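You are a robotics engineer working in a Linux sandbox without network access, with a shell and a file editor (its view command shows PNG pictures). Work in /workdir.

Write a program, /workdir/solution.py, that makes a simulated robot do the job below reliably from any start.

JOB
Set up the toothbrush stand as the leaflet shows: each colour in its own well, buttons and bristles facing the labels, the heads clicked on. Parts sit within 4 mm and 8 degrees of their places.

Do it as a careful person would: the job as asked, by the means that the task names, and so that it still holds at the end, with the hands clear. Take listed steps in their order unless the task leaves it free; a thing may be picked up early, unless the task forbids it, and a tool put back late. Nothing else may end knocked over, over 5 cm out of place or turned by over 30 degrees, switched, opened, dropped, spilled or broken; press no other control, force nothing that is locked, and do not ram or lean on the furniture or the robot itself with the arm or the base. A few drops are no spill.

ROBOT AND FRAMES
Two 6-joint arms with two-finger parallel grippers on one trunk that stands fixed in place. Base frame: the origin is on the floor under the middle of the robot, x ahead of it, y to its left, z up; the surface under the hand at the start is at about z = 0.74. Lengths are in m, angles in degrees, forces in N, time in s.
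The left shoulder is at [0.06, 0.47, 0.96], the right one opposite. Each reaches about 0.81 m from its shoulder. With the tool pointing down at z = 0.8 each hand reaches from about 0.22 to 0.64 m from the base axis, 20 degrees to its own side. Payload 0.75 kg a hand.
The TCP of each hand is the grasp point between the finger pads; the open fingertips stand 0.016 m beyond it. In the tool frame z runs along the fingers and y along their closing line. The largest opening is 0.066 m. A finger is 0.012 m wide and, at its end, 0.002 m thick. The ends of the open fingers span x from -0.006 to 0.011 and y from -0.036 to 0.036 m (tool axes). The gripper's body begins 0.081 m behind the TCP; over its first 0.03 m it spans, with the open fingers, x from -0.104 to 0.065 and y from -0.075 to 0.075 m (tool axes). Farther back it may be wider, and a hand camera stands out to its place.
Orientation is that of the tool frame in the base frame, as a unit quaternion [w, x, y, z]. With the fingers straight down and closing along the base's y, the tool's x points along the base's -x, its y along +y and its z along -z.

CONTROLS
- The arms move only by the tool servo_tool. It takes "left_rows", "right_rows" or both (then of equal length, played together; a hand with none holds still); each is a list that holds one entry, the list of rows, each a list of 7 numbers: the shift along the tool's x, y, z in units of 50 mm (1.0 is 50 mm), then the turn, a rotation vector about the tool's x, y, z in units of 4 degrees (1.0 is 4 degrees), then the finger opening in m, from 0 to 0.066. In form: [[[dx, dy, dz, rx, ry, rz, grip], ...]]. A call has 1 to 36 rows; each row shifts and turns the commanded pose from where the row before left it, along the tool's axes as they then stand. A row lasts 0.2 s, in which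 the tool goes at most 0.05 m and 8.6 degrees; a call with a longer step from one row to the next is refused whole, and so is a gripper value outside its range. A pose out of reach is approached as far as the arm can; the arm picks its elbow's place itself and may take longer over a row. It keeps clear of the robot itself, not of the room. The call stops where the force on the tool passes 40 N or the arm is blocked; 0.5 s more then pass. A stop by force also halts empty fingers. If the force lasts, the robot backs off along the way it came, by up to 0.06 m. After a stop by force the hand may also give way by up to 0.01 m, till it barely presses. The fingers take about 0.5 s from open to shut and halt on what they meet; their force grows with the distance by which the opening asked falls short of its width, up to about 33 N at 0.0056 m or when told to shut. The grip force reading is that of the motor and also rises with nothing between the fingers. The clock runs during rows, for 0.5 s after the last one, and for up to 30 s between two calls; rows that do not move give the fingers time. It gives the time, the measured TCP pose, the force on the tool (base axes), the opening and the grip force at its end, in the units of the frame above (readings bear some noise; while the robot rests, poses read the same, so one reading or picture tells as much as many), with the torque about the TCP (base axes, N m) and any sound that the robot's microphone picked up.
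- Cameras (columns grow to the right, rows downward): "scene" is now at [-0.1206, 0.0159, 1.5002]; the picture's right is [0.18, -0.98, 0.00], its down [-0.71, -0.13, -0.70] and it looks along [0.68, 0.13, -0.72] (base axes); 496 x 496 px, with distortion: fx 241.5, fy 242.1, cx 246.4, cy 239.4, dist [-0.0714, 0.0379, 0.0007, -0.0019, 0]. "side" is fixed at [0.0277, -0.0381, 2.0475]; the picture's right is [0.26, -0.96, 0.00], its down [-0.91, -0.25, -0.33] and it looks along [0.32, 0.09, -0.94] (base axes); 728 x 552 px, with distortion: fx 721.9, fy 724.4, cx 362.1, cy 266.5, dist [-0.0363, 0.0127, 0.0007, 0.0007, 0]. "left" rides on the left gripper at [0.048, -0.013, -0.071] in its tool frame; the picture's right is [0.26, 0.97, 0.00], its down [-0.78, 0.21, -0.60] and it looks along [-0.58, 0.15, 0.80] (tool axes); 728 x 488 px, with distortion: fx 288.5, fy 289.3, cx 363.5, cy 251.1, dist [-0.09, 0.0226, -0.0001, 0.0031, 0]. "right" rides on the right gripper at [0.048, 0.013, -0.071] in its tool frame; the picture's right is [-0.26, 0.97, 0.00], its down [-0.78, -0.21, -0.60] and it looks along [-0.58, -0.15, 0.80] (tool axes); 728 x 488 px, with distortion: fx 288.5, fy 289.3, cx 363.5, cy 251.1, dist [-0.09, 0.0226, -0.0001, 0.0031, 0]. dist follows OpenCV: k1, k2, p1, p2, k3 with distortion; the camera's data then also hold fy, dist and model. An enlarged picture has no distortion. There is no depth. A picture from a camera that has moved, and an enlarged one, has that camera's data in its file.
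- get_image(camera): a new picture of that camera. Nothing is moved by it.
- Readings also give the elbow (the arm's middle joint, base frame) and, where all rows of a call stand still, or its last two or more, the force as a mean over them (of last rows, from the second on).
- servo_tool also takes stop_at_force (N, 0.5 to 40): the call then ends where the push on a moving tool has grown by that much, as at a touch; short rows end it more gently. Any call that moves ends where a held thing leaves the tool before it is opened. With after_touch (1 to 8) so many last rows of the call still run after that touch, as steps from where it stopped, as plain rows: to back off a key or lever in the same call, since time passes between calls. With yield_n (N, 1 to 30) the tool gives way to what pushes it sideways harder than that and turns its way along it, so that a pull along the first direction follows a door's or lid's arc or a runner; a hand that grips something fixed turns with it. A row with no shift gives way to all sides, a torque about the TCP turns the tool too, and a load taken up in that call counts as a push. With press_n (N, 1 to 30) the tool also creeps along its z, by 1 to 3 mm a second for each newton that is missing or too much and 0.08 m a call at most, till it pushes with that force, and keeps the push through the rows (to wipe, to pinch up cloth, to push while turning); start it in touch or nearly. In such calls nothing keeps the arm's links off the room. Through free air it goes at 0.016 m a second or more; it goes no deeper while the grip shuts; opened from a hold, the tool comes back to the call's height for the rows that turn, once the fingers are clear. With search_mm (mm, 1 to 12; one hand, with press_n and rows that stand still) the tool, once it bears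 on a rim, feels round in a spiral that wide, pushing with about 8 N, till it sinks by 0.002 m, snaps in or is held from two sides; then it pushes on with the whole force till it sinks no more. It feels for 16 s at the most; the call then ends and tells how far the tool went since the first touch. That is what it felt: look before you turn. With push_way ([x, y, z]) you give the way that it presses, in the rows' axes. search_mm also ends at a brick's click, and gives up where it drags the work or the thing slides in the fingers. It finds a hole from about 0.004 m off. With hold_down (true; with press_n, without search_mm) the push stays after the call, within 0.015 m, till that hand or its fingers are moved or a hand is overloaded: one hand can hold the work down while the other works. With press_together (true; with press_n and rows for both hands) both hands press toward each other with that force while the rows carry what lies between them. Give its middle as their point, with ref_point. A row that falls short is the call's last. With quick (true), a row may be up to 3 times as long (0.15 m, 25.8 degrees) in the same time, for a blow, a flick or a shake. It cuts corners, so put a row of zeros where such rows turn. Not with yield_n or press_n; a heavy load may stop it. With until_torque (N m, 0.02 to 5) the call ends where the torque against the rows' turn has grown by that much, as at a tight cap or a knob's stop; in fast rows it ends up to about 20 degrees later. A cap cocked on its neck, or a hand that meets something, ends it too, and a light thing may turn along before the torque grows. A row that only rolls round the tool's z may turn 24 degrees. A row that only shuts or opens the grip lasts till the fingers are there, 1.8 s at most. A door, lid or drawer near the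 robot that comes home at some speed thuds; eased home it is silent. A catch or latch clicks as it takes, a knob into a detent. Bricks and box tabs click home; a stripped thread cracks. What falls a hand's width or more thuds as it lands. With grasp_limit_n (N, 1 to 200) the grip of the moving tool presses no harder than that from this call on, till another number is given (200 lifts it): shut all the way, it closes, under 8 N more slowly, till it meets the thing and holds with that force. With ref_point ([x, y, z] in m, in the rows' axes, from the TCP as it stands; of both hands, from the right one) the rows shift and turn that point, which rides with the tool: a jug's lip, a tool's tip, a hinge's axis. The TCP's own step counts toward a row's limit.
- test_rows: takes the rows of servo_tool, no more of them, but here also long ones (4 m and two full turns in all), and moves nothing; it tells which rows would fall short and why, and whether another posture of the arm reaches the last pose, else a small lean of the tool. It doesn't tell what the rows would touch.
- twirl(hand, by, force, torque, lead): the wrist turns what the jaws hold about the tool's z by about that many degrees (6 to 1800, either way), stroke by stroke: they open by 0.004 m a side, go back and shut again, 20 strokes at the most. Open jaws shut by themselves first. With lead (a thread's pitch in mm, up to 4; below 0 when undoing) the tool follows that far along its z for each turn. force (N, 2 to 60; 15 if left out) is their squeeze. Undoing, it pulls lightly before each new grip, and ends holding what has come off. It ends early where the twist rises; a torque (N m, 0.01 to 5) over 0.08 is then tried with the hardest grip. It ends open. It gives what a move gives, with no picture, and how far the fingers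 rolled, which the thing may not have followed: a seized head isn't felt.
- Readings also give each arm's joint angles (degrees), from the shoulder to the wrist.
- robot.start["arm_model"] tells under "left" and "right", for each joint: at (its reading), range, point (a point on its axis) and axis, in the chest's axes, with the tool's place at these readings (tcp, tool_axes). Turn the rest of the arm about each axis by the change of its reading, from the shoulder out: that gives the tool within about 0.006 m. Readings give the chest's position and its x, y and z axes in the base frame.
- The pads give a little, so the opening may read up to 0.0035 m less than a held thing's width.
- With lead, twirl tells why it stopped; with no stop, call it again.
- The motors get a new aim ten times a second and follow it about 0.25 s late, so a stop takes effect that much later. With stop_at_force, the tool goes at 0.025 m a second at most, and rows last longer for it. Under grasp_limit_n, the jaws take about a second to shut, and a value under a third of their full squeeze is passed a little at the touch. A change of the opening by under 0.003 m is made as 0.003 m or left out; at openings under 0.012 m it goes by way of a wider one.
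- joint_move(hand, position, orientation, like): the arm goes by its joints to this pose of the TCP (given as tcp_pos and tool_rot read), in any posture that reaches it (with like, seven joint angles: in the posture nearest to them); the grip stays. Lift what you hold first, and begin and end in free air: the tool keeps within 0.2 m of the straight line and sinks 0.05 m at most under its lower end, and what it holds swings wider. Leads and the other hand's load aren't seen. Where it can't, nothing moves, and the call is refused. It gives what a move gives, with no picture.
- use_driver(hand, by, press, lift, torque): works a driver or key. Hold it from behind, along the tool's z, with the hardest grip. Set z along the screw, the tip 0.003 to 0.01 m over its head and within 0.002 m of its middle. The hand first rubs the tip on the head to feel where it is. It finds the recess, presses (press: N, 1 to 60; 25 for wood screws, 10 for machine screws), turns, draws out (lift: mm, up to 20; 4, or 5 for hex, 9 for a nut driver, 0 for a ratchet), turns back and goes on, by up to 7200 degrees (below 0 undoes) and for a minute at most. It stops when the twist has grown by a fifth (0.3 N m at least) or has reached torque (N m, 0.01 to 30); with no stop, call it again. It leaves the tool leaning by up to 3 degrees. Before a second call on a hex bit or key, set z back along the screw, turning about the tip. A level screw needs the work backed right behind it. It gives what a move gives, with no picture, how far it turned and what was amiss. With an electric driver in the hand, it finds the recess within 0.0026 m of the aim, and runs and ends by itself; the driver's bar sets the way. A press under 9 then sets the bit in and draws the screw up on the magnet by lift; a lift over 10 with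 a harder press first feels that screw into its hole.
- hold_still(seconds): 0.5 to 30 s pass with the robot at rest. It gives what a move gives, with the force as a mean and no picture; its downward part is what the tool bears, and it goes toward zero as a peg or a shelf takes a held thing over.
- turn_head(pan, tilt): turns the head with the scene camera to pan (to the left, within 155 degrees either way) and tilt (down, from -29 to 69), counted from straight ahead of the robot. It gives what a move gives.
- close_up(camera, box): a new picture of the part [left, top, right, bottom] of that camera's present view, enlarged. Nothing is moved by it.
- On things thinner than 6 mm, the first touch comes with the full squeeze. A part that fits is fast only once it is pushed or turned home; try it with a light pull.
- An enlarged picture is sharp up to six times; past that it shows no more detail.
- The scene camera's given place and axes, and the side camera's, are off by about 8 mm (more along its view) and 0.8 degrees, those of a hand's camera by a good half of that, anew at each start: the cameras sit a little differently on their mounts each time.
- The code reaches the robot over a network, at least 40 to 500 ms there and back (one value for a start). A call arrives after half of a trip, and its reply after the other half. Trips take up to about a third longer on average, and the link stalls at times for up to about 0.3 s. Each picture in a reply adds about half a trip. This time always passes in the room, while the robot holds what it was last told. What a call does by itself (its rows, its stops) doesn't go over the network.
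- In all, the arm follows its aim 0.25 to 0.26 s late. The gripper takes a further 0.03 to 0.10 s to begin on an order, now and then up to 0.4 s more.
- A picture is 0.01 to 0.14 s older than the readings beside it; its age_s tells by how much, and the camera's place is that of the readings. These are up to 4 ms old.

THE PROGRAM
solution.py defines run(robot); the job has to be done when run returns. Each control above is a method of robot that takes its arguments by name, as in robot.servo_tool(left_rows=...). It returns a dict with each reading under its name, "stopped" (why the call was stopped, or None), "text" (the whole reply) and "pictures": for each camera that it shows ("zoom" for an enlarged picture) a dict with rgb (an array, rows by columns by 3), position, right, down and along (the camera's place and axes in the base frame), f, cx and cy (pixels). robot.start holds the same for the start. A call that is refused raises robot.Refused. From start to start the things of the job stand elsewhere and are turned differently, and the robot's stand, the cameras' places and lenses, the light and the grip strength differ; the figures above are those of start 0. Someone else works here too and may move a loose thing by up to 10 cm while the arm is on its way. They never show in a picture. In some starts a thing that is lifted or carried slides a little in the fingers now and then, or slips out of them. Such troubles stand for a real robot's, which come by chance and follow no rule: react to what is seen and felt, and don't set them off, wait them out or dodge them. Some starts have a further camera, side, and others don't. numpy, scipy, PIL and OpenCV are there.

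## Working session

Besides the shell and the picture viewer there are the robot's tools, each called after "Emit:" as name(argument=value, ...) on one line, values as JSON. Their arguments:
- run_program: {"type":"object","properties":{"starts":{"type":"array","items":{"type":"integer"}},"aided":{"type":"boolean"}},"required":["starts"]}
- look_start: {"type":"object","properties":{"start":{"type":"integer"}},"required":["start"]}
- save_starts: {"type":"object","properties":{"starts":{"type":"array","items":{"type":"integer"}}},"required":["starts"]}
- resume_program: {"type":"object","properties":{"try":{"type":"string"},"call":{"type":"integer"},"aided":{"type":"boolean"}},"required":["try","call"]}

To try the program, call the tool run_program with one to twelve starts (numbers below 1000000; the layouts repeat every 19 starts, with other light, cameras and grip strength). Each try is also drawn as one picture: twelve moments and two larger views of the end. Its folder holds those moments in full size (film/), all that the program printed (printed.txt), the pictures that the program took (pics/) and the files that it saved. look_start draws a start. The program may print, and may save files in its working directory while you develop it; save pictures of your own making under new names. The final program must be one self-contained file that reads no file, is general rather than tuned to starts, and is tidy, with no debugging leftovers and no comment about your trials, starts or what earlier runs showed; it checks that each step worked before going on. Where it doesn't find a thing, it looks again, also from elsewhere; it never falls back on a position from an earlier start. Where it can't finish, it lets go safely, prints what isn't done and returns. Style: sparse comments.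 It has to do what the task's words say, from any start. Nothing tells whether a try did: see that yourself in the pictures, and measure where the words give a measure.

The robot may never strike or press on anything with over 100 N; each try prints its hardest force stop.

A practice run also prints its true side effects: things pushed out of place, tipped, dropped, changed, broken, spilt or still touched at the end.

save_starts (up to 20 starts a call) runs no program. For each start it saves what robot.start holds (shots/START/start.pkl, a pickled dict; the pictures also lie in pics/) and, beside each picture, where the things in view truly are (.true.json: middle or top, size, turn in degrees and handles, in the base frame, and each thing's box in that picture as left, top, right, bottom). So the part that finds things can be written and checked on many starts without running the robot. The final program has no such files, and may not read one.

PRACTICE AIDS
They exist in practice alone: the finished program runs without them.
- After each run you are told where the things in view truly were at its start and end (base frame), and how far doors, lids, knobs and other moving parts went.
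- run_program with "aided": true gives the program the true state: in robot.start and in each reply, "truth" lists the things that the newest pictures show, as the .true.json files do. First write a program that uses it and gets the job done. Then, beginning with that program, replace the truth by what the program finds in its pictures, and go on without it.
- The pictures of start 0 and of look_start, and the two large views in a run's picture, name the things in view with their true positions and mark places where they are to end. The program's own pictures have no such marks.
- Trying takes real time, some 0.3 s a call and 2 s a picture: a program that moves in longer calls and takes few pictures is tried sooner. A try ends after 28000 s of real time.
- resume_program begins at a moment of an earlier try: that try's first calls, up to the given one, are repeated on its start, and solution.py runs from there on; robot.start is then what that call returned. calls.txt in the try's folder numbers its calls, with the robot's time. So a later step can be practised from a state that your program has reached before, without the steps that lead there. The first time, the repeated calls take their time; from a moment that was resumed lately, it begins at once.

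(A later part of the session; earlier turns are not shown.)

```bash
cd /workdir && cat src/g_plan.py src/h_search.py src/i_hands.py
```

```text
# ---------------------------------------------------------------- planning grips

TILTS, AZIMUTHS = np.arange(0, 76, 5), np.arange(0, 360, 5)
# For each kind: height of the grip (mm), reach of the fingertips past the axis (mm), squeeze (N), best tilt.
GRIPS = {"timer": (74, 8, 14, 25), "handle": (138, 9, 200, 20), "ring": (0, 4.3, 12, 15),
         "head": (14, 7, 200, 45), "hood": (70, 8, 10, 35)}
FACING = ("handle", "head")
PLAY, RELAY_COST = 14 * MM, 5.0


class Grips:
    """All the ways to hold a part, by tilt and azimuth: the tool's pose in the part's frame."""

    def __init__(self, part):
        height, reach, self.squeeze, best = GRIPS[part.kind]
        tilt, radius = TILTS[:, None] + 0.0 * AZIMUTHS, RADIUS[part.kind]
        sin, cos = np.sin(np.radians(tilt)), np.maximum(np.cos(np.radians(tilt)), 0.01)
        height = np.maximum(height, 2 + 4.6 * sin + reach * cos)
        self.pad = np.array([3.5, 0, 15.35 - reach]) * MM
        self.poses = shift(z=height * MM) @ slant(AZIMUTHS, tilt) @ shift(*-self.pad)
        clear = np.minimum((radius + 12) / np.maximum(sin, 0.01), (HEIGHT[part.kind] - height + 12) / cos)
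        self.backs = self.poses @ shift(z=-(clear + reach) * MM)
        self.width = 2 * radius * MM
        self.cost = ((tilt - best) / 45) ** 2


class Station:
    """A place where a part is taken up or put down, and what each grip costs there."""

    def __init__(self, cell, part, pose, lift=LIFT, solids=None):
        self.cell, self.part, self.pose, self.lift = cell, part, pose, lift
        self.solids = cell.solids([part, part.parent]) if solids is None else solids
        self.grips, self.joints, self.costs = Grips(part), {}, {}
        tools = pose @ self.grips.poses
        for arm in cell.arms:
            q = arm.solve(np.array([tools, pose @ self.grips.backs, shift(z=lift) @ tools]))
            cost = self.grips.cost + strain(q[0]) + 0.5 * strain(q[1:]).max(0)
            smooth = (abs(q - q[0]) < 50).all((0, -1)) & (abs(tools[..., 2, 1]) < 0.1)
            self.joints[arm], self.costs[arm] = q, np.where(reachable(q).all(0) & smooth, cost, np.inf)

    def check_room(self, margin=3 * MM):
        for arm, cost in self.costs.items():
            good = np.isfinite(cost)
            if good.any():
                at, back, up = self.joints[arm][:, good]
                balls = arm.balls(np.array([at, (at + back) / 2, back, (at + up) / 2, up]), self.grips.width + PLAY)
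                body = balls[..., 2 * len(FINGER):, :]
                gap = np.minimum(clearance(balls, self.solids), headroom(body)).min(0)
                cost[good] += np.where(gap > margin, (np.maximum(16 * MM - gap, 0) / (6 * MM)) ** 2, np.inf)
        return self


def turns(fixed, free):
    """For each yaw of the free station, the cost of the best grip that serves both, with that grip's index."""
    steps = np.arange(len(AZIMUTHS))
    total = (fixed + np.moveaxis(free[:, (steps[:, None] + steps) % len(steps)], 1, 0)).reshape(len(steps), -1)
    return total.min(1), total.argmin(1)


def spots(cell, part):
    """Free places on the table to put a part down on."""
    points = np.array([(x, y, TABLE + 0.005) for x in np.arange(0.23, 0.6, 0.04) for y in np.arange(-0.3, 0.5, 0.04)])
    gaps = distance(points, cell.solids([part]), 0.09)
    return [(shift(*p[:2], TABLE), ((0.09 - gap) / 0.04) ** 2) for p, gap in zip(points, gaps) if gap > 0.035]


def plan_move(source, target, direct_only=False):
    """The next move towards the target: (cost, arm, grip, pose to put the part at, whether that is the target)."""
    cell, part = source.cell, source.part
    facing = part.kind in FACING
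    options = []
    for arm in cell.arms:
        cost, grip = turns(source.costs[arm], target.costs[arm])
        k = 0 if facing else cost.argmin()
        options.append((cost[k], arm, divmod(grip[k], len(AZIMUTHS)), target.pose @ turn(2, AZIMUTHS[k]), True))

    def relay(spot, extra):
        onward = np.min([turns(target.costs[arm], spot.costs[arm])[0] for arm in cell.arms], 0)
        found = []
        for arm in cell.arms:
            cost, grip = turns(source.costs[arm], spot.costs[arm])
            cost = cost + (onward if facing else onward.min()) + extra + RELAY_COST
            k = cost.argmin()
            found.append((cost[k], arm, divmod(grip[k], len(AZIMUTHS)), spot.pose @ turn(2, AZIMUTHS[k]), False))
        return min(found, key=lambda option: option[0])

    floor = sum(min(cost.min() for cost in station.costs.values()) for station in (source, target))
    if min(option[0] for option in options) > floor + RELAY_COST and not direct_only:
        solids = cell.solids([part])
        places = [(Station(cell, part, pose, solids=solids), extra) for pose, extra in spots(cell, part)]
        hopes = np.array([relay(*place)[0] for place in places])
        for i in np.argsort(hopes)[:40]:
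            if hopes[i] < min(option[0] for option in options):
                options.append(relay(places[i][0].check_room(), places[i][1]))
    return min(options, key=lambda option: option[0])


class Seat:
    """Where one of these parts belongs on its host, and how far above that it first meets the host."""

    def __init__(self, parts, host, place, entry):
        self.parts, self.host, self.T, self.entry = parts, host, shift(*np.array(place) * MM), entry * MM
        self.part = None

    @property
    def pose(self):
        return self.host.pose @ self.T

    def station(self, cell, part, more=()):
        stack = [thing for thing in cell.things if self.host.kind == "handle" and self.host in (thing, thing.parent)]
        solids = cell.solids([part, *stack]) + list(more)
        return Station(cell, part, self.pose, self.entry + 15 * MM, solids).check_room()


def next_seat(cell, seats):
    """The seat to fill first, so that it does not bar the way to the others."""
    costs = {}

    def cost(seat, filled):
        if (seat, filled) not in costs:
            more = [solid for other in filled for solid in other.parts[0].solids(other.pose)]
            costs[seat, filled] = min(c.min(initial=99) for c in seat.station(cell, seat.parts[0], more).costs.values())
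        return costs[seat, filled]

    return min(itertools.permutations(seats),
               key=lambda order: sum(cost(seat, frozenset(order[:i])) for i, seat in enumerate(order)))[0]


# ---------------------------------------------------------------- finding things

WORKTOP = (0.19, 0.8), (-0.5, 0.76)
STRIPS = (-0.5, -0.06), (-0.06, 0.34), (0.34, 0.76)
IN_SEAT = spread(np.array([1.5, 1.5, 7]), np.array([2, 2, 10]))
# For each kind: the step of the search (mm), the yaws to try, its paint, and points (mm) that show that paint.
SEARCH = {
    "leaflet": (12, range(-125, -54, 4), "light", [(x, -96 + 0.53 * z, z) for x in (-200, 200) for z in (9, 130, 250)]),
    "stand": (5, range(0, 360, 6), "light", [(x, y, 26) for x in (-104, -52, 0, 52, 104) for y in (-8, 28)]),
    "block": (4, range(0, 180, 6), "wood", [(x, y, 10) for x in (-62, -22, 22, 62) for y in (-14, 14)]),
    "handle": (2.5, [0], None, [(0, 0, z) for z in (45, 55, 65, 75, 85)]),
    "timer": (2.5, [0], "orange", [(0, 0, z) for z in (6, 12, 76, 82)]),
    "ring": (2, [0], None, [(x, y, 8) for x in (-6.5, 6.5) for y in (-6.5, 6.5)]),
    "head": (2, range(0, 360, 45), "light", [(0, 0, z) for z in (6, 14, 22, 30)]),
    "hood": (2.5, [0], "clear", [(0, 0, z) for z in (15, 30, 45, 60, 75)]),
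}


def table_grid(step):
    x, y = np.meshgrid(*(np.arange(*span, step) for span in WORKTOP))
    return np.c_[x.ravel(), y.ravel(), np.full(x.size, TABLE)]


def around(points, pad, height):
    """Corners of the space over the table round these points."""
    low, high = np.min(points, 0)[:2] - pad, np.max(points, 0)[:2] + pad
    return np.array(list(itertools.product(*zip(low, high), (TABLE, TABLE + height))))


def on_table(pose, mm, degrees):
    """Covariance of a thing that can slide, turn and roll on the table."""
    up = np.outer(pose[2, :3], pose[2, :3])
    cov = spread(0.1, 0.05)
    cov[:3, :3] += (mm * MM) ** 2 * (np.eye(3) - up)
    cov[3:, 3:] += np.radians(degrees) ** 2 * (up + np.outer(Z, Z)) / 2
    return cov


def unlike(directions):
    """Dislike of views from these directions."""
    return lambda ways: 4 * np.max([np.zeros(len(ways)), *(ways @ way for way in directions)], 0) ** 6


class Search(Cell):
    def unexplained(self, picture, but=()):
        """The pixels that show neither an arm nor a known thing."""
        mask, view = np.zeros(picture.size[::-1], np.uint8), inv(picture.camera.pose)
        mask[3:-3, 3:-3] = 1
        out = spokes(np.radians(np.arange(15, 360, 30)))
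        for T, size in self.solids(but)[1:]:
            section = np.sign(out) * size[:3] + out * (size[3] + 2 * MM)
            points = apply(view @ T, np.vstack([section + way * Z * (size[2] + 2 * MM) for way in (-1, 1)]))
            if points[:, 2].min() > 0.02:
                cv2.fillConvexPoly(mask, cv2.convexHull(picture.pixels(points).astype(np.int32)), 0)
        balls = self.screens(picture.camera)[1]
        for centre, radius in zip(apply(view, balls[:, :3]), balls[:, 3]):
            if centre[2] > max(0.3 * norm(centre), radius):
                size = int(picture.f * radius / centre[2]) + 4
                cv2.circle(mask, picture.pixels(centre).astype(int).tolist(), size, 0, -1)
        return mask > 0

    def vacant(self, grid):
        """Which places on the table are neither taken nor behind the leaflet."""
        x, y, _ = apply(inv(self.leaflet.pose), grid).T
        behind = self.leaflet.known & (abs(x) < 0.21) & (y > -0.1)
        return ~behind & (distance(grid + 4 * MM * Z, self.solids(), 0.02) > 4 * MM)

    def scan(self, picture, thing, bearings):
        """Poses on the table at which the picture looks like the thing, as (score, pose)."""
        step, _, paint, marks = SEARCH[thing.kind]
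        view, grid = inv(picture.camera.pose), table_grid(step * MM)
        grid = grid[picture.holds(picture.pixels(apply(view, grid)))]
        grid = grid[self.vacant(grid)]
        if not len(grid):
            return []
        free = self.unexplained(picture, [self.leaflet] * (thing.kind in ("handle", "timer")))
        table = np.median(picture.at(picture.image, apply(view, grid[::7])), 0)
        painted = (picture.image - table) @ PAINT[paint or thing.colour] / table.mean()
        painted = free & (painted > (0.028 if paint == "clear" else 0.15))
        found, seen = [], apply(view, grid)
        for bearing in bearings:
            offsets = apply(bearing, np.array(marks) * MM) @ view[:3, :3].T
            likely = grid[picture.at(painted, seen[:, None] + offsets).mean(1) > 0.45]
            patches = np.round(likely[:, :2] / 0.07) @ [1, 100]
            for patch in np.unique(patches):
                places = likely[patches == patch]
                centre = places.mean(0)
                T = view @ shift(*centre) @ bearing
                rows = thing.outline(inv(T)[:3, 3])
                rows = rows[RANDOM.permutation(len(rows))[:70]]
                points = apply(T, rows[:, :3]) + ((places - centre) @ view[:3, :3].T)[:, None]
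                blur = 0.6 * step * MM * picture.f / norm(T[:3, 3])
                shown = picture.evidence(picture.pixels(points), picture.normals(T, rows)[1], rows, blur)
                counted = picture.at(free, points)
                scores = (shown * counted).sum(1) / np.maximum(counted.sum(1), 0.65 * len(rows))
                found.append((scores.max(), shift(*places[scores.argmax()]) @ bearing))
        return found

    def find(self, thing, pictures, bearings):
        """Notes the thing where one of these pictures shows it on the table."""
        guesses = [(score, pose, picture) for picture in pictures
                   for score, pose in self.scan(picture, thing, bearings) if score > 0.42]
        before, best, step = (thing.parent, thing.T), (0, None, None), SEARCH[thing.kind][0]
        for score, pose, picture in sorted(guesses, key=lambda guess: -guess[0])[:6]:
            thing.put(None, pose, 0)
            cov = on_table(pose, 0.7 * step, 5) + spread(0.5, 0.7)
            ray = unit(apply(inv(pose), picture.camera.pose[:3, 3]))
            cov[:3, :3] += np.outer(ray, ray) * (12 * MM) ** 2
            thing.found = True
            fit = Fit(picture, self.viewer(picture, thing), inv(picture.camera.pose) @ pose, cov)
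            thing.found = False
            if fit.quality > 0.65 and fit.count > 16:
                best = max(best, (fit.quality + 0.5 * score, pose, fit), key=lambda option: option[0])
        _, pose, fit = best
        if fit is None:
            return thing.put(*before, 0)
        thing.rest(None, pose, on_table(pose, 40, 15), on_table(pose, 6, 12))
        fit.tell(self.belief, self.belief.relate(fit.picture.camera, thing)[1])
        if not thing.faced:
            self.face(fit.picture, thing)

    def face(self, picture, part):
        """Finds, if the picture shows it, which way a handle's button or a head's bristles face."""
        start, scores, angles = part.T, [], np.arange(0, 360, 6)
        part.faced = True
        for angle in angles:
            part.T = start @ turn(2, angle)
            T = inv(picture.camera.pose) @ part.pose
            rows = self.viewer(picture, part)(T)
            uv, normal, _ = picture.normals(T, rows)
            scores.append((picture.evidence(uv, normal, rows, 0.8 * MM * picture.f / norm(T[:3, 3])) - 0.3).sum())
        gain = max(scores) - np.median(scores)
        part.faced = gain > 4
        self.turn_about(part, start, angles[np.argmax(scores)] * part.faced)
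        return gain

    def turn_about(self, part, start, angle):
        A, slot = adjoint(turn(2, -angle)), part.slot
        part.T, P = start @ turn(2, angle), self.belief.P
        P[slot] = A @ P[slot]
        P[:, slot] = P[:, slot] @ A.T
        part.loosen(spread(0, 5 * Z))


# ---------------------------------------------------------------- taking and putting

HOVER = 15 * MM


class Hands(Search):
    def withdraw(self, arm):
        self.travel(arm, arm.home)

    def take(self, arm, part, grip):
        grips = Grips(part)
        hold, back = grips.poses[grip], grips.backs[grip]
        self.withdraw(self.other(arm))
        arm.grip(grips.width + PLAY)
        planned = part.pose
        self.travel(arm, arm.solve(planned @ back))
        if not self.look(arm.camera, [part]):
            raise Lost(part)
        if norm((part.pose @ hold - planned @ hold)[:3, 3]) > 8 * MM:
            raise Setback(f"the {part.name} has shifted")
        arm.glide(part.pose @ back)
        arm.glide(part.pose @ hold)
        arm.settle(part.pose @ hold, grips.pad, 0.9 * MM, 1.2 * MM)
        arm.grip(0, grasp_limit_n=grips.squeeze)
        arm.retreat = inv(hold) @ back
        if abs(arm.width - grips.width + 1.3 * MM) > 2.5 * MM:
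            self.let_go(arm, part)
            raise Lost(part)
        T, A, lift = inv(arm.tool.pose) @ part.pose, adjoint(hold @ shift(*grips.pad)), part.lift
        T = shift(y=-apply(T @ hold, grips.pad)[1]) @ T
        if part.parent:
            part.parent.loosen(part.parent.slack * 0.05)
        part.rest(arm.tool, T, A @ spread(np.array([1.5, 0.3, 1]), np.array([1.5, 2.5, 1.5])) @ A.T,
                  A @ spread(np.array([4, 0.3, 4]), np.array([3, 10, 3])) @ A.T)
        arm.part = part
        arm.line(shift(z=lift) @ arm.tool.pose)

    def let_go(self, arm, part):
        arm.grip(Grips(part).width + PLAY)
        arm.part = None
        arm.line(arm.tool.pose @ arm.retreat)

    def check_hold(self, arm):
        part = arm.part
        if arm.width < Grips(part).width - 5 * MM:
            arm.part = None
            raise Lost(part)

    def sight(self, arm, host, T):
        """Measures the held part against its seat, from three sides."""
        part, other = arm.part, self.other(arm)
        foot = part.pose[:3, 3]
        near = foot + np.array([(x, y, z) for x in (-1, 1) for y in (-1, 1) for z in (-1, 0.5)]) * 0.03
        points = np.vstack([near, part.corners()])
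        seen = [self.look(arm.camera, [host, part], points)]
        for q in self.vantages(other, near, across=arm.camera.pose[:3, 3], but=[part, host])[:1]:
            self.travel(other, q)
            seen.append(self.look(other.camera, [host, part], points))
        if not any(seen):
            raise Setback(f"the {part.name} is not in the hand as it should be")

    def insert(self, arm, seat, T):
        part, host = arm.part, seat.host

        def above(height):
            return shift(z=height) @ host.pose @ T @ inv(part.T)

        def offset():
            return inv(host.pose @ T) @ part.pose

        def sinks(height):
            return arm.line(above(height), 0.008) and offset()[2, 3] < height + 3.5 * MM

        self.travel(arm, arm.solve(above(seat.entry + HOVER)))
        end = HEAD_TRAVEL if part.kind == "head" else 0
        for _ in range(4):
            self.check_hold(arm)
            part.loosen(part.slack * 0.01)
            self.sight(arm, host, T)
            for height in (8 * MM, 3 * MM):
                arm.glide(above(seat.entry + height))
            arm.settle(above(seat.entry + 3 * MM), part.T[:3, 3], 0.7 * MM)
            first = seat.entry - 7 * MM
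            if all(sinks(height) for height in np.linspace(first, end, 2 + int((first - end) / 0.015))):
                self.look(arm.camera, [part])
                if norm(offset()[:2, 3]) < 3 * MM and offset()[2, 3] < end + 3.5 * MM and lean(offset()) < 4:
                    return
            arm.line(shift(z=seat.entry + HOVER - offset()[2, 3]) @ arm.tool.pose)
            host.loosen(host.slack * 0.02)
        raise Setback(f"the {part.name} does not go in")

    def press_home(self, arm, seat, T):
        part, trim = arm.part, np.zeros(6)
        self.clicked = False

        def level():
            return shift(z=(part.pose - seat.pose)[2, 3]) @ seat.host.pose @ T @ inv(part.T)

        for force in range(3, 37, 3):
            pushed = arm.push(level(), part.T[:3, 3], force, trim)
            trim += 0.6 * (arm.solve(level()) - arm.q)
            if self.clicked or not pushed:
                break
        arm.push(level(), part.T[:3, 3], 0, 0)
```

```bash
cd /workdir && cat dev.py d1.py off.py && ls exp runs | head -100
```

```text
# ================================================================ development only
import pickle, time, traceback
np.set_printoptions(precision=2, suppress=True, linewidth=200)
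SHOTS = []
def overlay(picture):
    if not hasattr(picture, 'draw'):
        picture.draw = np.clip(picture.image * 1.25, 0, 255).astype(np.uint8); picture.n = len(SHOTS); picture.lines = 0; SHOTS.append(picture.n)
    return picture.draw
FITS = []; LAST = []; TRACE = []
_fit = Cell.fit
def dev_fit(self, picture, thing, slack=0):
    fit, H = _fit(self, picture, thing, slack); LAST.append(fit); return fit, H
Cell.fit = dev_fit
_tell = Fit.tell
def dev_tell(self, belief, H): self.told = True; _tell(self, belief, H)
Fit.tell = dev_tell
_measure = Cell.measure
def dev_measure(self, picture, thing):
    LAST.clear(); before = thing.pose; r = _measure(self, picture, thing); k = ([i for i, f in enumerate(LAST) if hasattr(f, 'told')] + [0])[0]; fit = LAST[k]
    if hasattr(fit, 'miss'):
        im = overlay(picture); uv = picture.pixels(apply(fit.T, fit.rows[:, :3]))
        for p, m in zip(uv, fit.miss): cv2.circle(im, tuple(int(v) for v in p * 8), 11, (0, 255, 0) if abs(m) < 1.2 else (255, 0, 0), -1, cv2.LINE_AA, 3)
        picture.lines += 1
        cv2.putText(im, f'{picture.n} {picture.camera.name} {thing.name} q{fit.quality:.2f} n{len(fit.rows)} s{fit.surprise:.0f} k{k}', (3, 16 + 14 * picture.lines), 0, .5, (255, 255, 0), 1)
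        cv2.imwrite(f'o{picture.n:03d}.jpg', im[..., ::-1])
        FITS.append(dict(n=picture.n, cam=picture.camera.name, kind=thing.kind, colour=thing.colour, T=fit.T, T0=fit.expected, cov=fit.cov, rows=fit.rows.astype(np.float32), miss=fit.miss, f=picture.f, c=picture.centre, file=picture.file, q=fit.quality, s=fit.surprise, k=k, held=thing.parent in [a.tool for a in self.arms], balance=picture.camera.balance))
    picture.notes = getattr(picture, 'notes', '') + f" {thing.kind}:{ {True: '', False: 'NO ', None: '-'}[r]}" + (f"{fit.quality:.2f}/s{fit.surprise:.0f}/n{len(fit.rows)}" + f"/LOOSE{k}" * (k > 0) + f"/d{norm((thing.pose - before)[:3, 3]) * 1e3:.1f}" if r is not None else '')
    self.picture = picture
    return r
Cell.measure = dev_measure
_look = Cell.look
def dev_look(self, camera, things, points=None):
    r = _look(self, camera, things, points); print('   look', camera.name, getattr(self.picture, 'n', ''), self.picture.notes, true_error(self, things[-1]) if self.robot.truth else ''); return r
Cell.look = dev_look
def dev6(T):
    v = log(T); return np.r_[v[:3] * 1e3, np.degrees(v[3:])]
def traced(cls, name):
    inner = getattr(cls, name)
    def f(self, *a, **k):
        r = inner(self, *a, **k); cell = self.cell; seat = getattr(cell, 'aiming', None)
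        if seat is not None and self.part is not None:
            d = dev6(inv(seat[0].host.pose @ seat[1]) @ self.part.pose); TRACE.append((name, self.part.kind, d))
            print('     ', name, d.round(1), *([a[2], np.array(cell.robot.last[self.side + '_force']), a[3]] if name == 'push' else []))
        return r
    setattr(cls, name, f)
for _n in ('line', 'settle', 'push'): traced(Arm, _n)
_insert = Hands.insert
def dev_insert(self, arm, seat, T):
    self.aiming = seat, T; _insert(self, arm, seat, T)
Hands.insert = dev_insert
_take = Hands.take
def dev_take(self, arm, part, grip):
    self.aiming = None; print(part.name, arm.side, 'tilt', TILTS[grip[0]], 'call', self.robot.n); _take(self, arm, part, grip); print('   width', arm.width)
Hands.take = dev_take
class Saver(pickle.Pickler):
    def reducer_override(self, obj):
        if type(obj).__name__ in globals() and type(obj) is globals()[type(obj).__name__] and not isinstance(obj, Rotation):
            return getattr, (Maker, type(obj).__name__), obj.__dict__
        return NotImplemented
    def persistent_id(self, obj): return 'maker' if obj is Maker else None
class _Maker:
    def __getattr__(self, name): return object.__new__(globals()[name])
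Maker = _Maker()
class Loader(pickle.Unpickler):
    def persistent_load(self, pid): return Maker
def checkpoint(cell):
    robot, cell.robot, cell.picture, cell.aiming = cell.robot, None, None, None
    try:
        with open(f'state{robot.n:04d}.pkl', 'wb') as f: Saver(f).dump((cell, robot.truth, robot.n))
    except Exception as e: print('checkpoint failed', e)
    finally: cell.robot = robot
def restore(path, robot):
    cell, truth, n = Loader(open(path, 'rb')).load(); cell.robot = robot; robot.n = n; robot.truth = truth; return cell
class Spy:
    def __init__(s, robot): s._r = robot; s.start = robot.start; s.Refused = robot.Refused; s.n = s.photos = 0; s.truth = robot.start.get('truth', []); s.time = 0
    def __getattr__(s, name):
        def f(**kw):
            try: r = getattr(s._r, name)(**kw)
            except s.Refused as e: print('  REFUSED', s.n, name, str(e)[:200]); raise
            s.n += 1; s.photos += name == 'close_up'; s.last = r; s.time = r.get('time_s', s.time)
            if r.get('truth'): s.truth = r['truth']
            if r.get('stopped'): print('  STOP', s.n, r['stopped'][:150])
            odd = [l for l in r['text'].split('\n') if not l.startswith(('left', 'right', 'chest', 'head', 'time_s', 'stopped', 'stops so far'))]
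            if odd and name != 'close_up': print('  TEXT', s.n, [l[:160] for l in odd])
            return r
        return f
_photo = Cell.photo
def dev_photo(self, camera, points):
    p = _photo(self, camera, points); p.file = self.robot.photos - 1; return p
Cell.photo = dev_photo
TRUE_NAME = dict(stand='toothbrush stand', leaflet='toothbrush stand leaflet', block='peg block', timer='sand timer', head='brush head', hood='brush hood', handle='%s brush handle', ring='%s ring')
def true_poses(truth, thing):
    name = TRUE_NAME[thing.kind] % thing.colour if thing.colour else TRUE_NAME[thing.kind]
    return [shift(*t['centre'][:2], t['foot_top_z'][0]) @ turn(2, t['yaw']) @ shift(y=.001 * (thing.kind == 'head')) for t in truth if t['name'] == name]
def true_error(cell, thing):
    c = true_poses(cell.robot.truth, thing)
    if not c: return None
    T = min(c, key=lambda T: norm(T[:3, 3] - thing.pose[:3, 3]))
    return np.r_[(thing.pose[:3, 3] - T[:3, 3]) * 1e3, wrap(yaw(thing.pose) - yaw(T))].round(1)
def seed(cell, truth):
    for thing in cell.things:
        c = true_poses(truth, thing); k = [t for t in cell.things if t.name == thing.name].index(thing)
        if k < len(c):
            thing.rest(None, c[k], spread(np.array([3, 3, .2]), np.array([.05, .05, 1.5])), on_table(c[k], 6, 12)); thing.faced = True
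        else: print('not in truth', thing.name)
def sd(cell, a, b):
    T, H = cell.belief.relate(a, b); s = np.sqrt(np.diag(H @ cell.belief.P @ H.T)); return np.r_[s[:3] * 1e3, np.degrees(s[3:])]
def run(robot):
    cell = restore(RESUME, Spy(robot)) if 'RESUME' in globals() else Job(Spy(robot)) if 'Job' in globals() else Hands(Spy(robot)); t0 = time.time()
    try: experiment(cell)
    except Exception: print(traceback.format_exc()[-1500:])
    finally: pickle.dump(FITS, open('fits.pkl', 'wb')); pickle.dump(TRACE, open('trace.pkl', 'wb')); print('real', round(time.time() - t0), 'cpu', round(time.process_time()))
def begin(cell):
    for arm in cell.arms:
        up = shift(z=1.12 - arm.tool.pose[2, 3]) @ arm.tool.pose
        arm.line(shift(*(arm.mount[:3, 3] - up[:3, 3]) * [.15, .15, 0]) @ up, .03)
    for arm in cell.arms:
        arm.follow([arm.home]); arm.arrive(arm.home)
exec(open('off.py').read())
def load(run):
    D=pickle.load(open(glob.glob(f'runs/*_start{run}/survey.pkl')[0],'rb')); r=R(); r.start=D['start']; r.truth=truth_of(run%19)
    for sh in D['shots']:
        sh['data']['rgb']=cv2.imdecode(sh['data']['rgb'],1)
        r.truth+=[t for t in sh['truth'] or [] if 'leaflet' in t['name']]
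    c=Search(r)
    for a,q in zip(c.arms,D['shots'][0]['q']): a.q=q
    return c,D
RUNS=[24,21,25,27,28,31,33,36]
if __name__=='__main__':
  for run in list(map(int,sys.argv[1:])) or RUNS:
    c,D=load(run); P=[Picture(c.camera,s['data']) for s in D['shots'] if s['tag'] in('all','wide')]; out=[]; t0=time.time()
    Q=[]; _t=Fit.tell; Fit.tell=lambda s,*a:(Q.append(s.quality),_t(s,*a)); _f=c.face; G=[]; c.face=lambda *a:G.append(_f(*a))
    for thing in [c.leaflet,c.stand,*c.handles,c.timer,c.block,*c.rings,*c.hoods]:
        c.find(thing,P[:1] if thing.kind=='leaflet' else P[1:],turn(2,np.array(SEARCH[thing.kind][1],float)))
        e=true_error(c,thing) if thing.known else None
        out.append(thing.name[:2]+(' MISSING' if not thing.known else f" q{Q[-1]:.2f}"+('' if e is None else f" {norm(e[:2]):.0f}"+(f" y{e[3]:.0f}" if thing.kind in('stand','handle','block') else ''))+(f' g{G[-1]:.0f}' if thing.kind=='handle' else '')))
        if thing is c.block:
            G2=[]
            for h,x in zip(c.heads,PEGS):
                h.rest(c.block,shift(x*MM,0,.01),spread(.5,.3),IN_SEAT); p=P[1+(h.pose[1,3]>-.06)]; _g=_f(p,h); G2.append(f'{_g:.0f}/{true_error(c,h)[3]:.0f}')
            out.append(' '.join(G2))
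    Fit.tell=_t; print(run,'|'.join(out),round(time.time()-t0))
# offline cell from a saved start with true poses
import pickle,json,glob,time,sys
exec(''.join(open(f).read() for f in sorted(glob.glob('src/[a-z]_*.py'))))
_d=open('dev.py').read(); exec(_d[_d.index('TRUE_NAME ='):_d.index('def run(robot)')])
np.set_printoptions(precision=2,suppress=True,linewidth=200)
class R:
    Refused=ValueError
def truth_of(s):
    T={}
    for f in glob.glob(f'shots/{s}/pics/*.true.json'):
        for t in json.load(open(f))['things']: T[(t['name'],tuple(t['centre']))]=t
    return list(T.values())
def offline(s,cls=None):
    r=R(); r.start=pickle.load(open(f'shots/{s}/start.pkl','rb')); r.truth=truth_of(s); c=(cls or Cell)(r); seed(c,r.truth)
    for a in c.arms: a.q=a.home
    return c
exp:
base.py
e1.py
e2.py
e3.py
e4.py
e5.py
e6.py
e7.py
e8.py
e9.py
vis.py
x1.py
x2.py
x3.py
x4.py
x5.py
x6.py
x7.py
x8.py

runs:
002_start0
003_start0
004_start0
004_start7
005_start0
006_start0
006_start11
006_start13
007_start0
008_start1
009_start1
010_start1
011_start1
012_start1
013_start0
014_start0
015_start0
015_start5
016_start0
017_start0
018_start0
019_start0
020_start0
021_start0
023_start24
024_start21
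024_start25
024_start27
024_start28
024_start31
024_start33
024_start36
```

```bash
cd /workdir && cat exp/x3.py exp/x8.py; ls exp/x*.py -la; cat runs/018_start0/printed.txt | head -150 | cut -c1-200
```

```text
LOG = []
_call = Cell.call
def logged(self, control, **kw):
    r = _call(self, control, **kw); return r
def begin(cell):
    for arm in cell.arms:
        up = shift(z=1.12 - arm.tool.pose[2, 3]) @ arm.tool.pose
        arm.line(shift(*(arm.mount[:3, 3] - up[:3, 3]) * [.15, .15, 0]) @ up, .03)
    for arm in cell.arms:
        arm.follow([arm.home]); arm.arrive(arm.home)
def experiment(cell):
    begin(cell); arm = cell.arms[0]
    def rec(tag): LOG.append((tag, cell.robot.time, arm.aim.copy(), arm.q.copy()))
    for pos, az, tilt in (((.42, .1, 1.0), -40, 25), ((.55, .05, 1.0), -20, 45), ((.35, .15, 1.0), -90, 30)):
        q0 = arm.solve(shift(*pos) @ slant(az, tilt)); arm.follow([q0]); arm.way[:] = 0
        centre = q0 + arm.lead(q0); rec('new')
        amp = np.array([.6, 1.6, 1., .8, .8, .8])
        for u in [0, .25, .5, .75, 1, 1, 1, .75, .5, .25, 0, -.25, -.5, -.75, -1, -1, -1, -.75, -.5, -.25, 0, .25, .5, .75, 1, .2, .2, .2, .2]:
            arm.jump(centre + amp * u); rec('jump')
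        cell.call('hold_still', seconds=3); rec('hold')
        cell.call('hold_still', seconds=6); rec('hold')
        for u in [0, .25, .5, .75, 1, 1, 1, .75, .5, .25, 0, -.25, -.5, -.75, -1, -1, -1, -.75, -.5, -.25, 0, .25, .5, .75, 1]:
            arm.send([centre + amp * u]); rec('rows')
    pickle.dump(LOG, open('log.pkl', 'wb'))
def experiment(cell):
    begin(cell); out = dict(start={k: v for k, v in cell.robot.start.items()}, shots=[])
    out['start']['pictures'] = {k: v for k, v in out['start']['pictures'].items() if k != 'side'}
    def shot(tag, camera, pts, box=None):
        r = cell.robot.close_up(camera=camera.name, box=box or camera.box(np.array(pts))); d = dict(r['pictures']['zoom'])
        d['rgb'] = cv2.imencode('.png', d['rgb'])[1]
        out['shots'].append(dict(tag=tag, camera=camera.name, data=d, q=[a.q for a in cell.arms], width=[a.width for a in cell.arms], truth=r.get('truth'), pts=np.array(pts)))
    box = lambda xs, ys: [(x, y, z) for x in xs for y in ys for z in (TABLE, TABLE + .19)]
    shot('all', cell.camera, box((.19, .9), (-.4, .6)))
    for ys in ((-.48, -.06), (-.06, .34), (.34, .76)): shot('wide', cell.camera, box((.19, .76), ys))
    for ys in ((-.45, -.15), (-.15, .13), (.13, .41), (.41, .72)):
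        for xs in ((.19, .46), (.46, .76)): shot('fine', cell.camera, box(xs, ys))
    for arm in cell.arms:
        for p, az, tilt in (((.45, .42, 1.13), -10, 22), ((.5, .14, 1.13), -35, 22)) if arm.sign > 0 else (((.45, -.2, 1.13), 30, 22), ((.5, .05, 1.13), 45, 22)):
            q = arm.solve(shift(*p) @ slant(az, tilt)); arm.follow([q]); arm.arrive(q)
            shot('hand', arm.camera, [p], [110, 2, 620, 344])
        arm.follow([arm.home])
    pickle.dump(out, open('survey.pkl', 'wb'))
-rw-r--r-- 1 agent agent 2213 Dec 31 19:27 exp/x1.py
-rw-r--r-- 1 agent agent 6251 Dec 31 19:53 exp/x2.py
-rw-r--r-- 1 agent agent 1345 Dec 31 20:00 exp/x3.py
-rw-r--r-- 1 agent agent 2578 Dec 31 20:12 exp/x4.py
-rw-r--r-- 1 agent agent 1516 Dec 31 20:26 exp/x5.py
-rw-r--r-- 1 agent agent 1777 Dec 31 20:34 exp/x6.py
-rw-r--r-- 1 agent agent 1412 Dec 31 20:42 exp/x7.py
-rw-r--r-- 1 agent agent 1418 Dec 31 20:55 exp/x8.py
   look left 0  stand:0.98/s2/n172/d0.2
   look left 1  stand:1.00/s5/n172/d0.7
   look left 2  stand:0.99/s1/n172/d0.5
   look right 3  stand:0.98/s2/n152/d0.1
   look right 4  stand:1.00/s4/n172/d0.7
   look right 5  stand:0.98/s2/n172/d0.1
   look scene 6  stand:1.00/s5/n172/d0.2 block:0.95/s0/n61/d0.8 timer:0.85/s5/n114/d0.7
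timer right tilt 25 call 34
   look right 7  timer:0.83/s3/n112/d0.5
   width 0.0228
   look right 8  stand:0.83/s2/n77/d0.2 timer:0.91/s1/n104/d0.6
   look scene 9  stand:0.99/s2/n143/d0.1 timer:0.80/s2/n49/d0.3
   look left 10  stand:0.98/s5/n91/d0.2 timer:0.72/s8/n98/d0.6
      line [ 0.3  1.8 21.8  0.2  0.  -0.2]
      line [-0.5 -1.3 19.5 -0.1  0.2  0.3]
      settle [ 0.5  0.1 17.8 -0.  -0.1  0. ]
      line [-0.2  2.   8.   0.2 -0.1 -0. ]
      line [-0.1 -0.1  0.6  0.3 -0.  -0.2]
   look right 11  timer:0.83/s0/n83/LOOSE1/d1.0
   look right 12  stand:0.82/s1/n78/d0.0 timer:0.91/s5/n90/d0.6
   look left 13  stand:0.96/s5/n67/d0.2 timer:0.87/s8/n90/d0.4
   seated [ 0.01 -0.24  0.31  0.16 -0.03  0.07] [([0.75, 0.832], 0, 133.0)]
green handle left tilt 20 call 60
   look left 14  handle:0.91/s5/n163/d2.5
   width 0.0267
   look left 15  stand:1.00/s1/n62/d0.0 handle:0.91/s0/n154/d0.9
   look scene 16  stand:1.00/s1/n167/d0.1 handle:0.97/s4/n120/d0.3
  STOP 78 stopped (right hand): the arm was blocked (hand on the robot's body); the commanded pose is now the measured one
  TEXT 78 ['stops so far: 1']
   look right 17  stand:1.00/s3/n135/d0.2 handle:0.96/s7/n118/d0.7
  TEXT 80 ['stops so far: 1']
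      line [-0.5 -0.3 28.6  0.1 -0.1  0.3]
  TEXT 81 ['stops so far: 1']
      line [-0.2 -0.5 26.2  0.1 -0.2  0.1]
  TEXT 82 ['stops so far: 1']
      settle [ 0.5  0.  23.7  0.2 -0.2  0.1]
  TEXT 83 ['stops so far: 1']
      line [ 0.  -0.4 13.2 -0.   0.   0. ]
  TEXT 84 ['stops so far: 1']
      line [ 0.2 -0.1  1.6 -0.1 -0.   0.3]
   look left 18  handle:0.88/s3/n136/d0.2
  TEXT 86 ['stops so far: 1']
  TEXT 87 ['stops so far: 1']
   look left 19  stand:0.86/s0/n72/d0.0 handle:0.90/s2/n143/d0.4
   look right 20  stand:1.00/s1/n123/d0.1 handle:0.92/s14/n119/d0.5
   seated [ 0.    0.3   0.73 -0.18 -0.06  0.13] [([0.746, 0.928], 0, -66.0)]
green ring left tilt 15 call 89
  TEXT 90 ['stops so far: 1']
  TEXT 91 ['stops so far: 1']
  TEXT 92 ['stops so far: 1']
  TEXT 93 ['stops so far: 1']
  TEXT 94 ['stops so far: 1']
   look left 21  ring:0.97/s1/n38/d1.5
  TEXT 96 ['stops so far: 1']
  TEXT 97 ['stops so far: 1']
  TEXT 98 ['stops so far: 1']
  TEXT 99 ['stops so far: 1']
   width 0.0218
  TEXT 100 ['stops so far: 1']
  TEXT 101 ['stops so far: 1']
   look left 22  handle:0.83/s2/n141/d0.1 ring:1.00/s1/n31/d0.7
   look scene 23  handle:0.92/s8/n158/d0.2 ring:1.00/s1/n14/d0.3
  TEXT 104 ['stops so far: 1']
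  TEXT 105 ['stops so far: 1']
   look right 24  handle:0.94/s1/n47/d0.1 ring:0.81/s2/n26/d0.7
  TEXT 107 ['stops so far: 1']
      line [ 2.2  0.5 42.3  0.2 -0.5  0. ]
  TEXT 108 ['stops so far: 1']
      line [ 0.8  0.6 36.4  0.2  0.  -0.1]
  TEXT 109 ['stops so far: 1']
  TEXT 110 ['stops so far: 1']
  TEXT 111 ['stops so far: 1']
      settle [ 0.6 -0.1 34.2 -0.1 -0.2  0.1]
  TEXT 112 ['stops so far: 1']
      line [ 0.1 -0.3 26.7 -0.1 -0.2 -0.1]
  TEXT 113 ['stops so far: 1']
      line [-0.  -0.3 13.5 -0.1 -0.2 -0.2]
  TEXT 114 ['stops so far: 1']
      line [ 0.3 -1.   2.3 -0.1 -0.2 -0.3]
   look left 25  ring:0.93/s3/n29/d0.1
  TEXT 116 ['stops so far: 1']
  TEXT 117 ['stops so far: 1']
   look left 26  handle:0.83/s3/n64/d0.1 ring:1.00/s2/n36/d0.4
   look right 27  handle:0.97/s1/n30/d0.0 ring:1.00/s6/n40/d0.4
   seated [-0.01 -0.38 -0.03  0.    0.    0.08] [([0.746, 0.928], 0, -66.0), ([0.896, 0.905], 0, -102.0)]
head left tilt 35 call 119
  TEXT 120 ['stops so far: 1']
  TEXT 121 ['stops so far: 1']
  TEXT 122 ['stops so far: 1']
  TEXT 123 ['stops so far: 1']
  TEXT 124 ['stops so far: 1']
   look left 28  head:0.92/s4/n93/d0.6
  TEXT 126 ['stops so far: 1']
  TEXT 127 ['stops so far: 1']
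  TEXT 128 ['stops so far: 1']
  TEXT 129 ['stops so far: 1']
   width 0.0125
  TEXT 130 ['stops so far: 1']
  TEXT 131 ['stops so far: 1']
   look left 29  handle:0.85/s1/n54/d0.1 head:0.84/s1/n89/d1.1
   look scene 30  handle:0.97/s4/n148/d0.2 head:0.77/s7/n30/d0.4
  TEXT 134 ['stops so far: 1']
  TEXT 135 ['stops so far: 1']
   look right 31  handle:0.86/s3/n66/d0.0 head:0.95/s3/n87/d0.3
  TEXT 137 ['stops so far: 1']
      line [ 0.9 -0.1 30.8 -0.2  0.2 -0.1]
  TEXT 138 ['stops so far: 1']
      line [-0.7  0.4 24.8  0.   0.2  0.3]
  TEXT 139 ['stops so far: 1']
  TEXT 140 ['stops so far: 1']
  TEXT 141 ['stops so far: 1']
  TEXT 142 ['stops so far: 1']
  TEXT 143 ['stops so far: 1']
      settle [-1.   0.4 24.1 -0.3  0.3  0.2]
  TEXT 144 ['stops so far: 1']
      line [ 2.3  0.3 20.6  0.3 -0.4 -0.1]
  TEXT 145 ['stops so far: 1']
      line [ 2.2 -0.7 37.6  0.4 -0.4  0.1]
   look left 32  handle:0.81/s1/n52/d0.1 head:0.83/s1/n89/d0.2
   look scene 33  handle:0.91/s2/n145/d0.1 head:0.88/s8/n32/LOOSE2/d9.7
   look right 34  handle:0.87/s2/n67/d0.1 head:0.83/s8/n93/LOOSE2/d9.5
  TEXT 149 ['stops so far: 1']
      line [ 1.1  0.6 34.6  0.4 -0.6 -0.1]
  TEXT 150 ['stops so far: 1']
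      line [ 1.2 -1.  28.2 -0.  -0.4 -0. ]
  TEXT 151 ['stops so far: 1']
  TEXT 152 ['stops so far: 1']
  TEXT 153 ['stops so far: 1']
  TEXT 154 ['stops so far: 1']
  TEXT 155 ['stops so far: 1']
      settle [-1.1  0.6 23.9  0.1  0.5  0.1]
  TEXT 156 ['stops so far: 1']
      line [ 1.5  0.5 20.5  0.2 -0.3 -0.1]
  TEXT 157 ['stops so far: 1']
      line [ 1.5 -0.1 37.  -0.  -0.4 -0.2]
   look left 35  handle:0.85/s2/n54/d0.1 head:0.83/s2/n87/d0.4
   look scene 36  handle:0.93/s1/n143/d0.1 head:0.72/s6/n25/d0.5
   look right 37  handle:0.88/s3/n66/d0.1 head:0.92/s3/n87/d0.1
  TEXT 161 ['stops so far: 1']
      line [ 0.8 -0.3 34.6  0.1 -0.5 -0.1]
  TEXT 162 ['stops so far: 1']
      line [ 1.3 -0.4 28.6 -0.1 -0.4  0.1]
  TEXT 163 ['stops so far: 1']
      settle [-0.4 -0.  26.4 -0.4 -0.2 -0.1]
  TEXT 164 ['stops so far: 1']
      line [ 0.7  0.4 16.9  0.   0.1 -0.1]
  TEXT 165 ['stops so far: 1']
      line [ 1.   0.1 15.9  0.1  0.   0. ]
   look left 38  head:0.78/s1/n87/d0.1
  TEXT 167 ['stops so far: 1']
```

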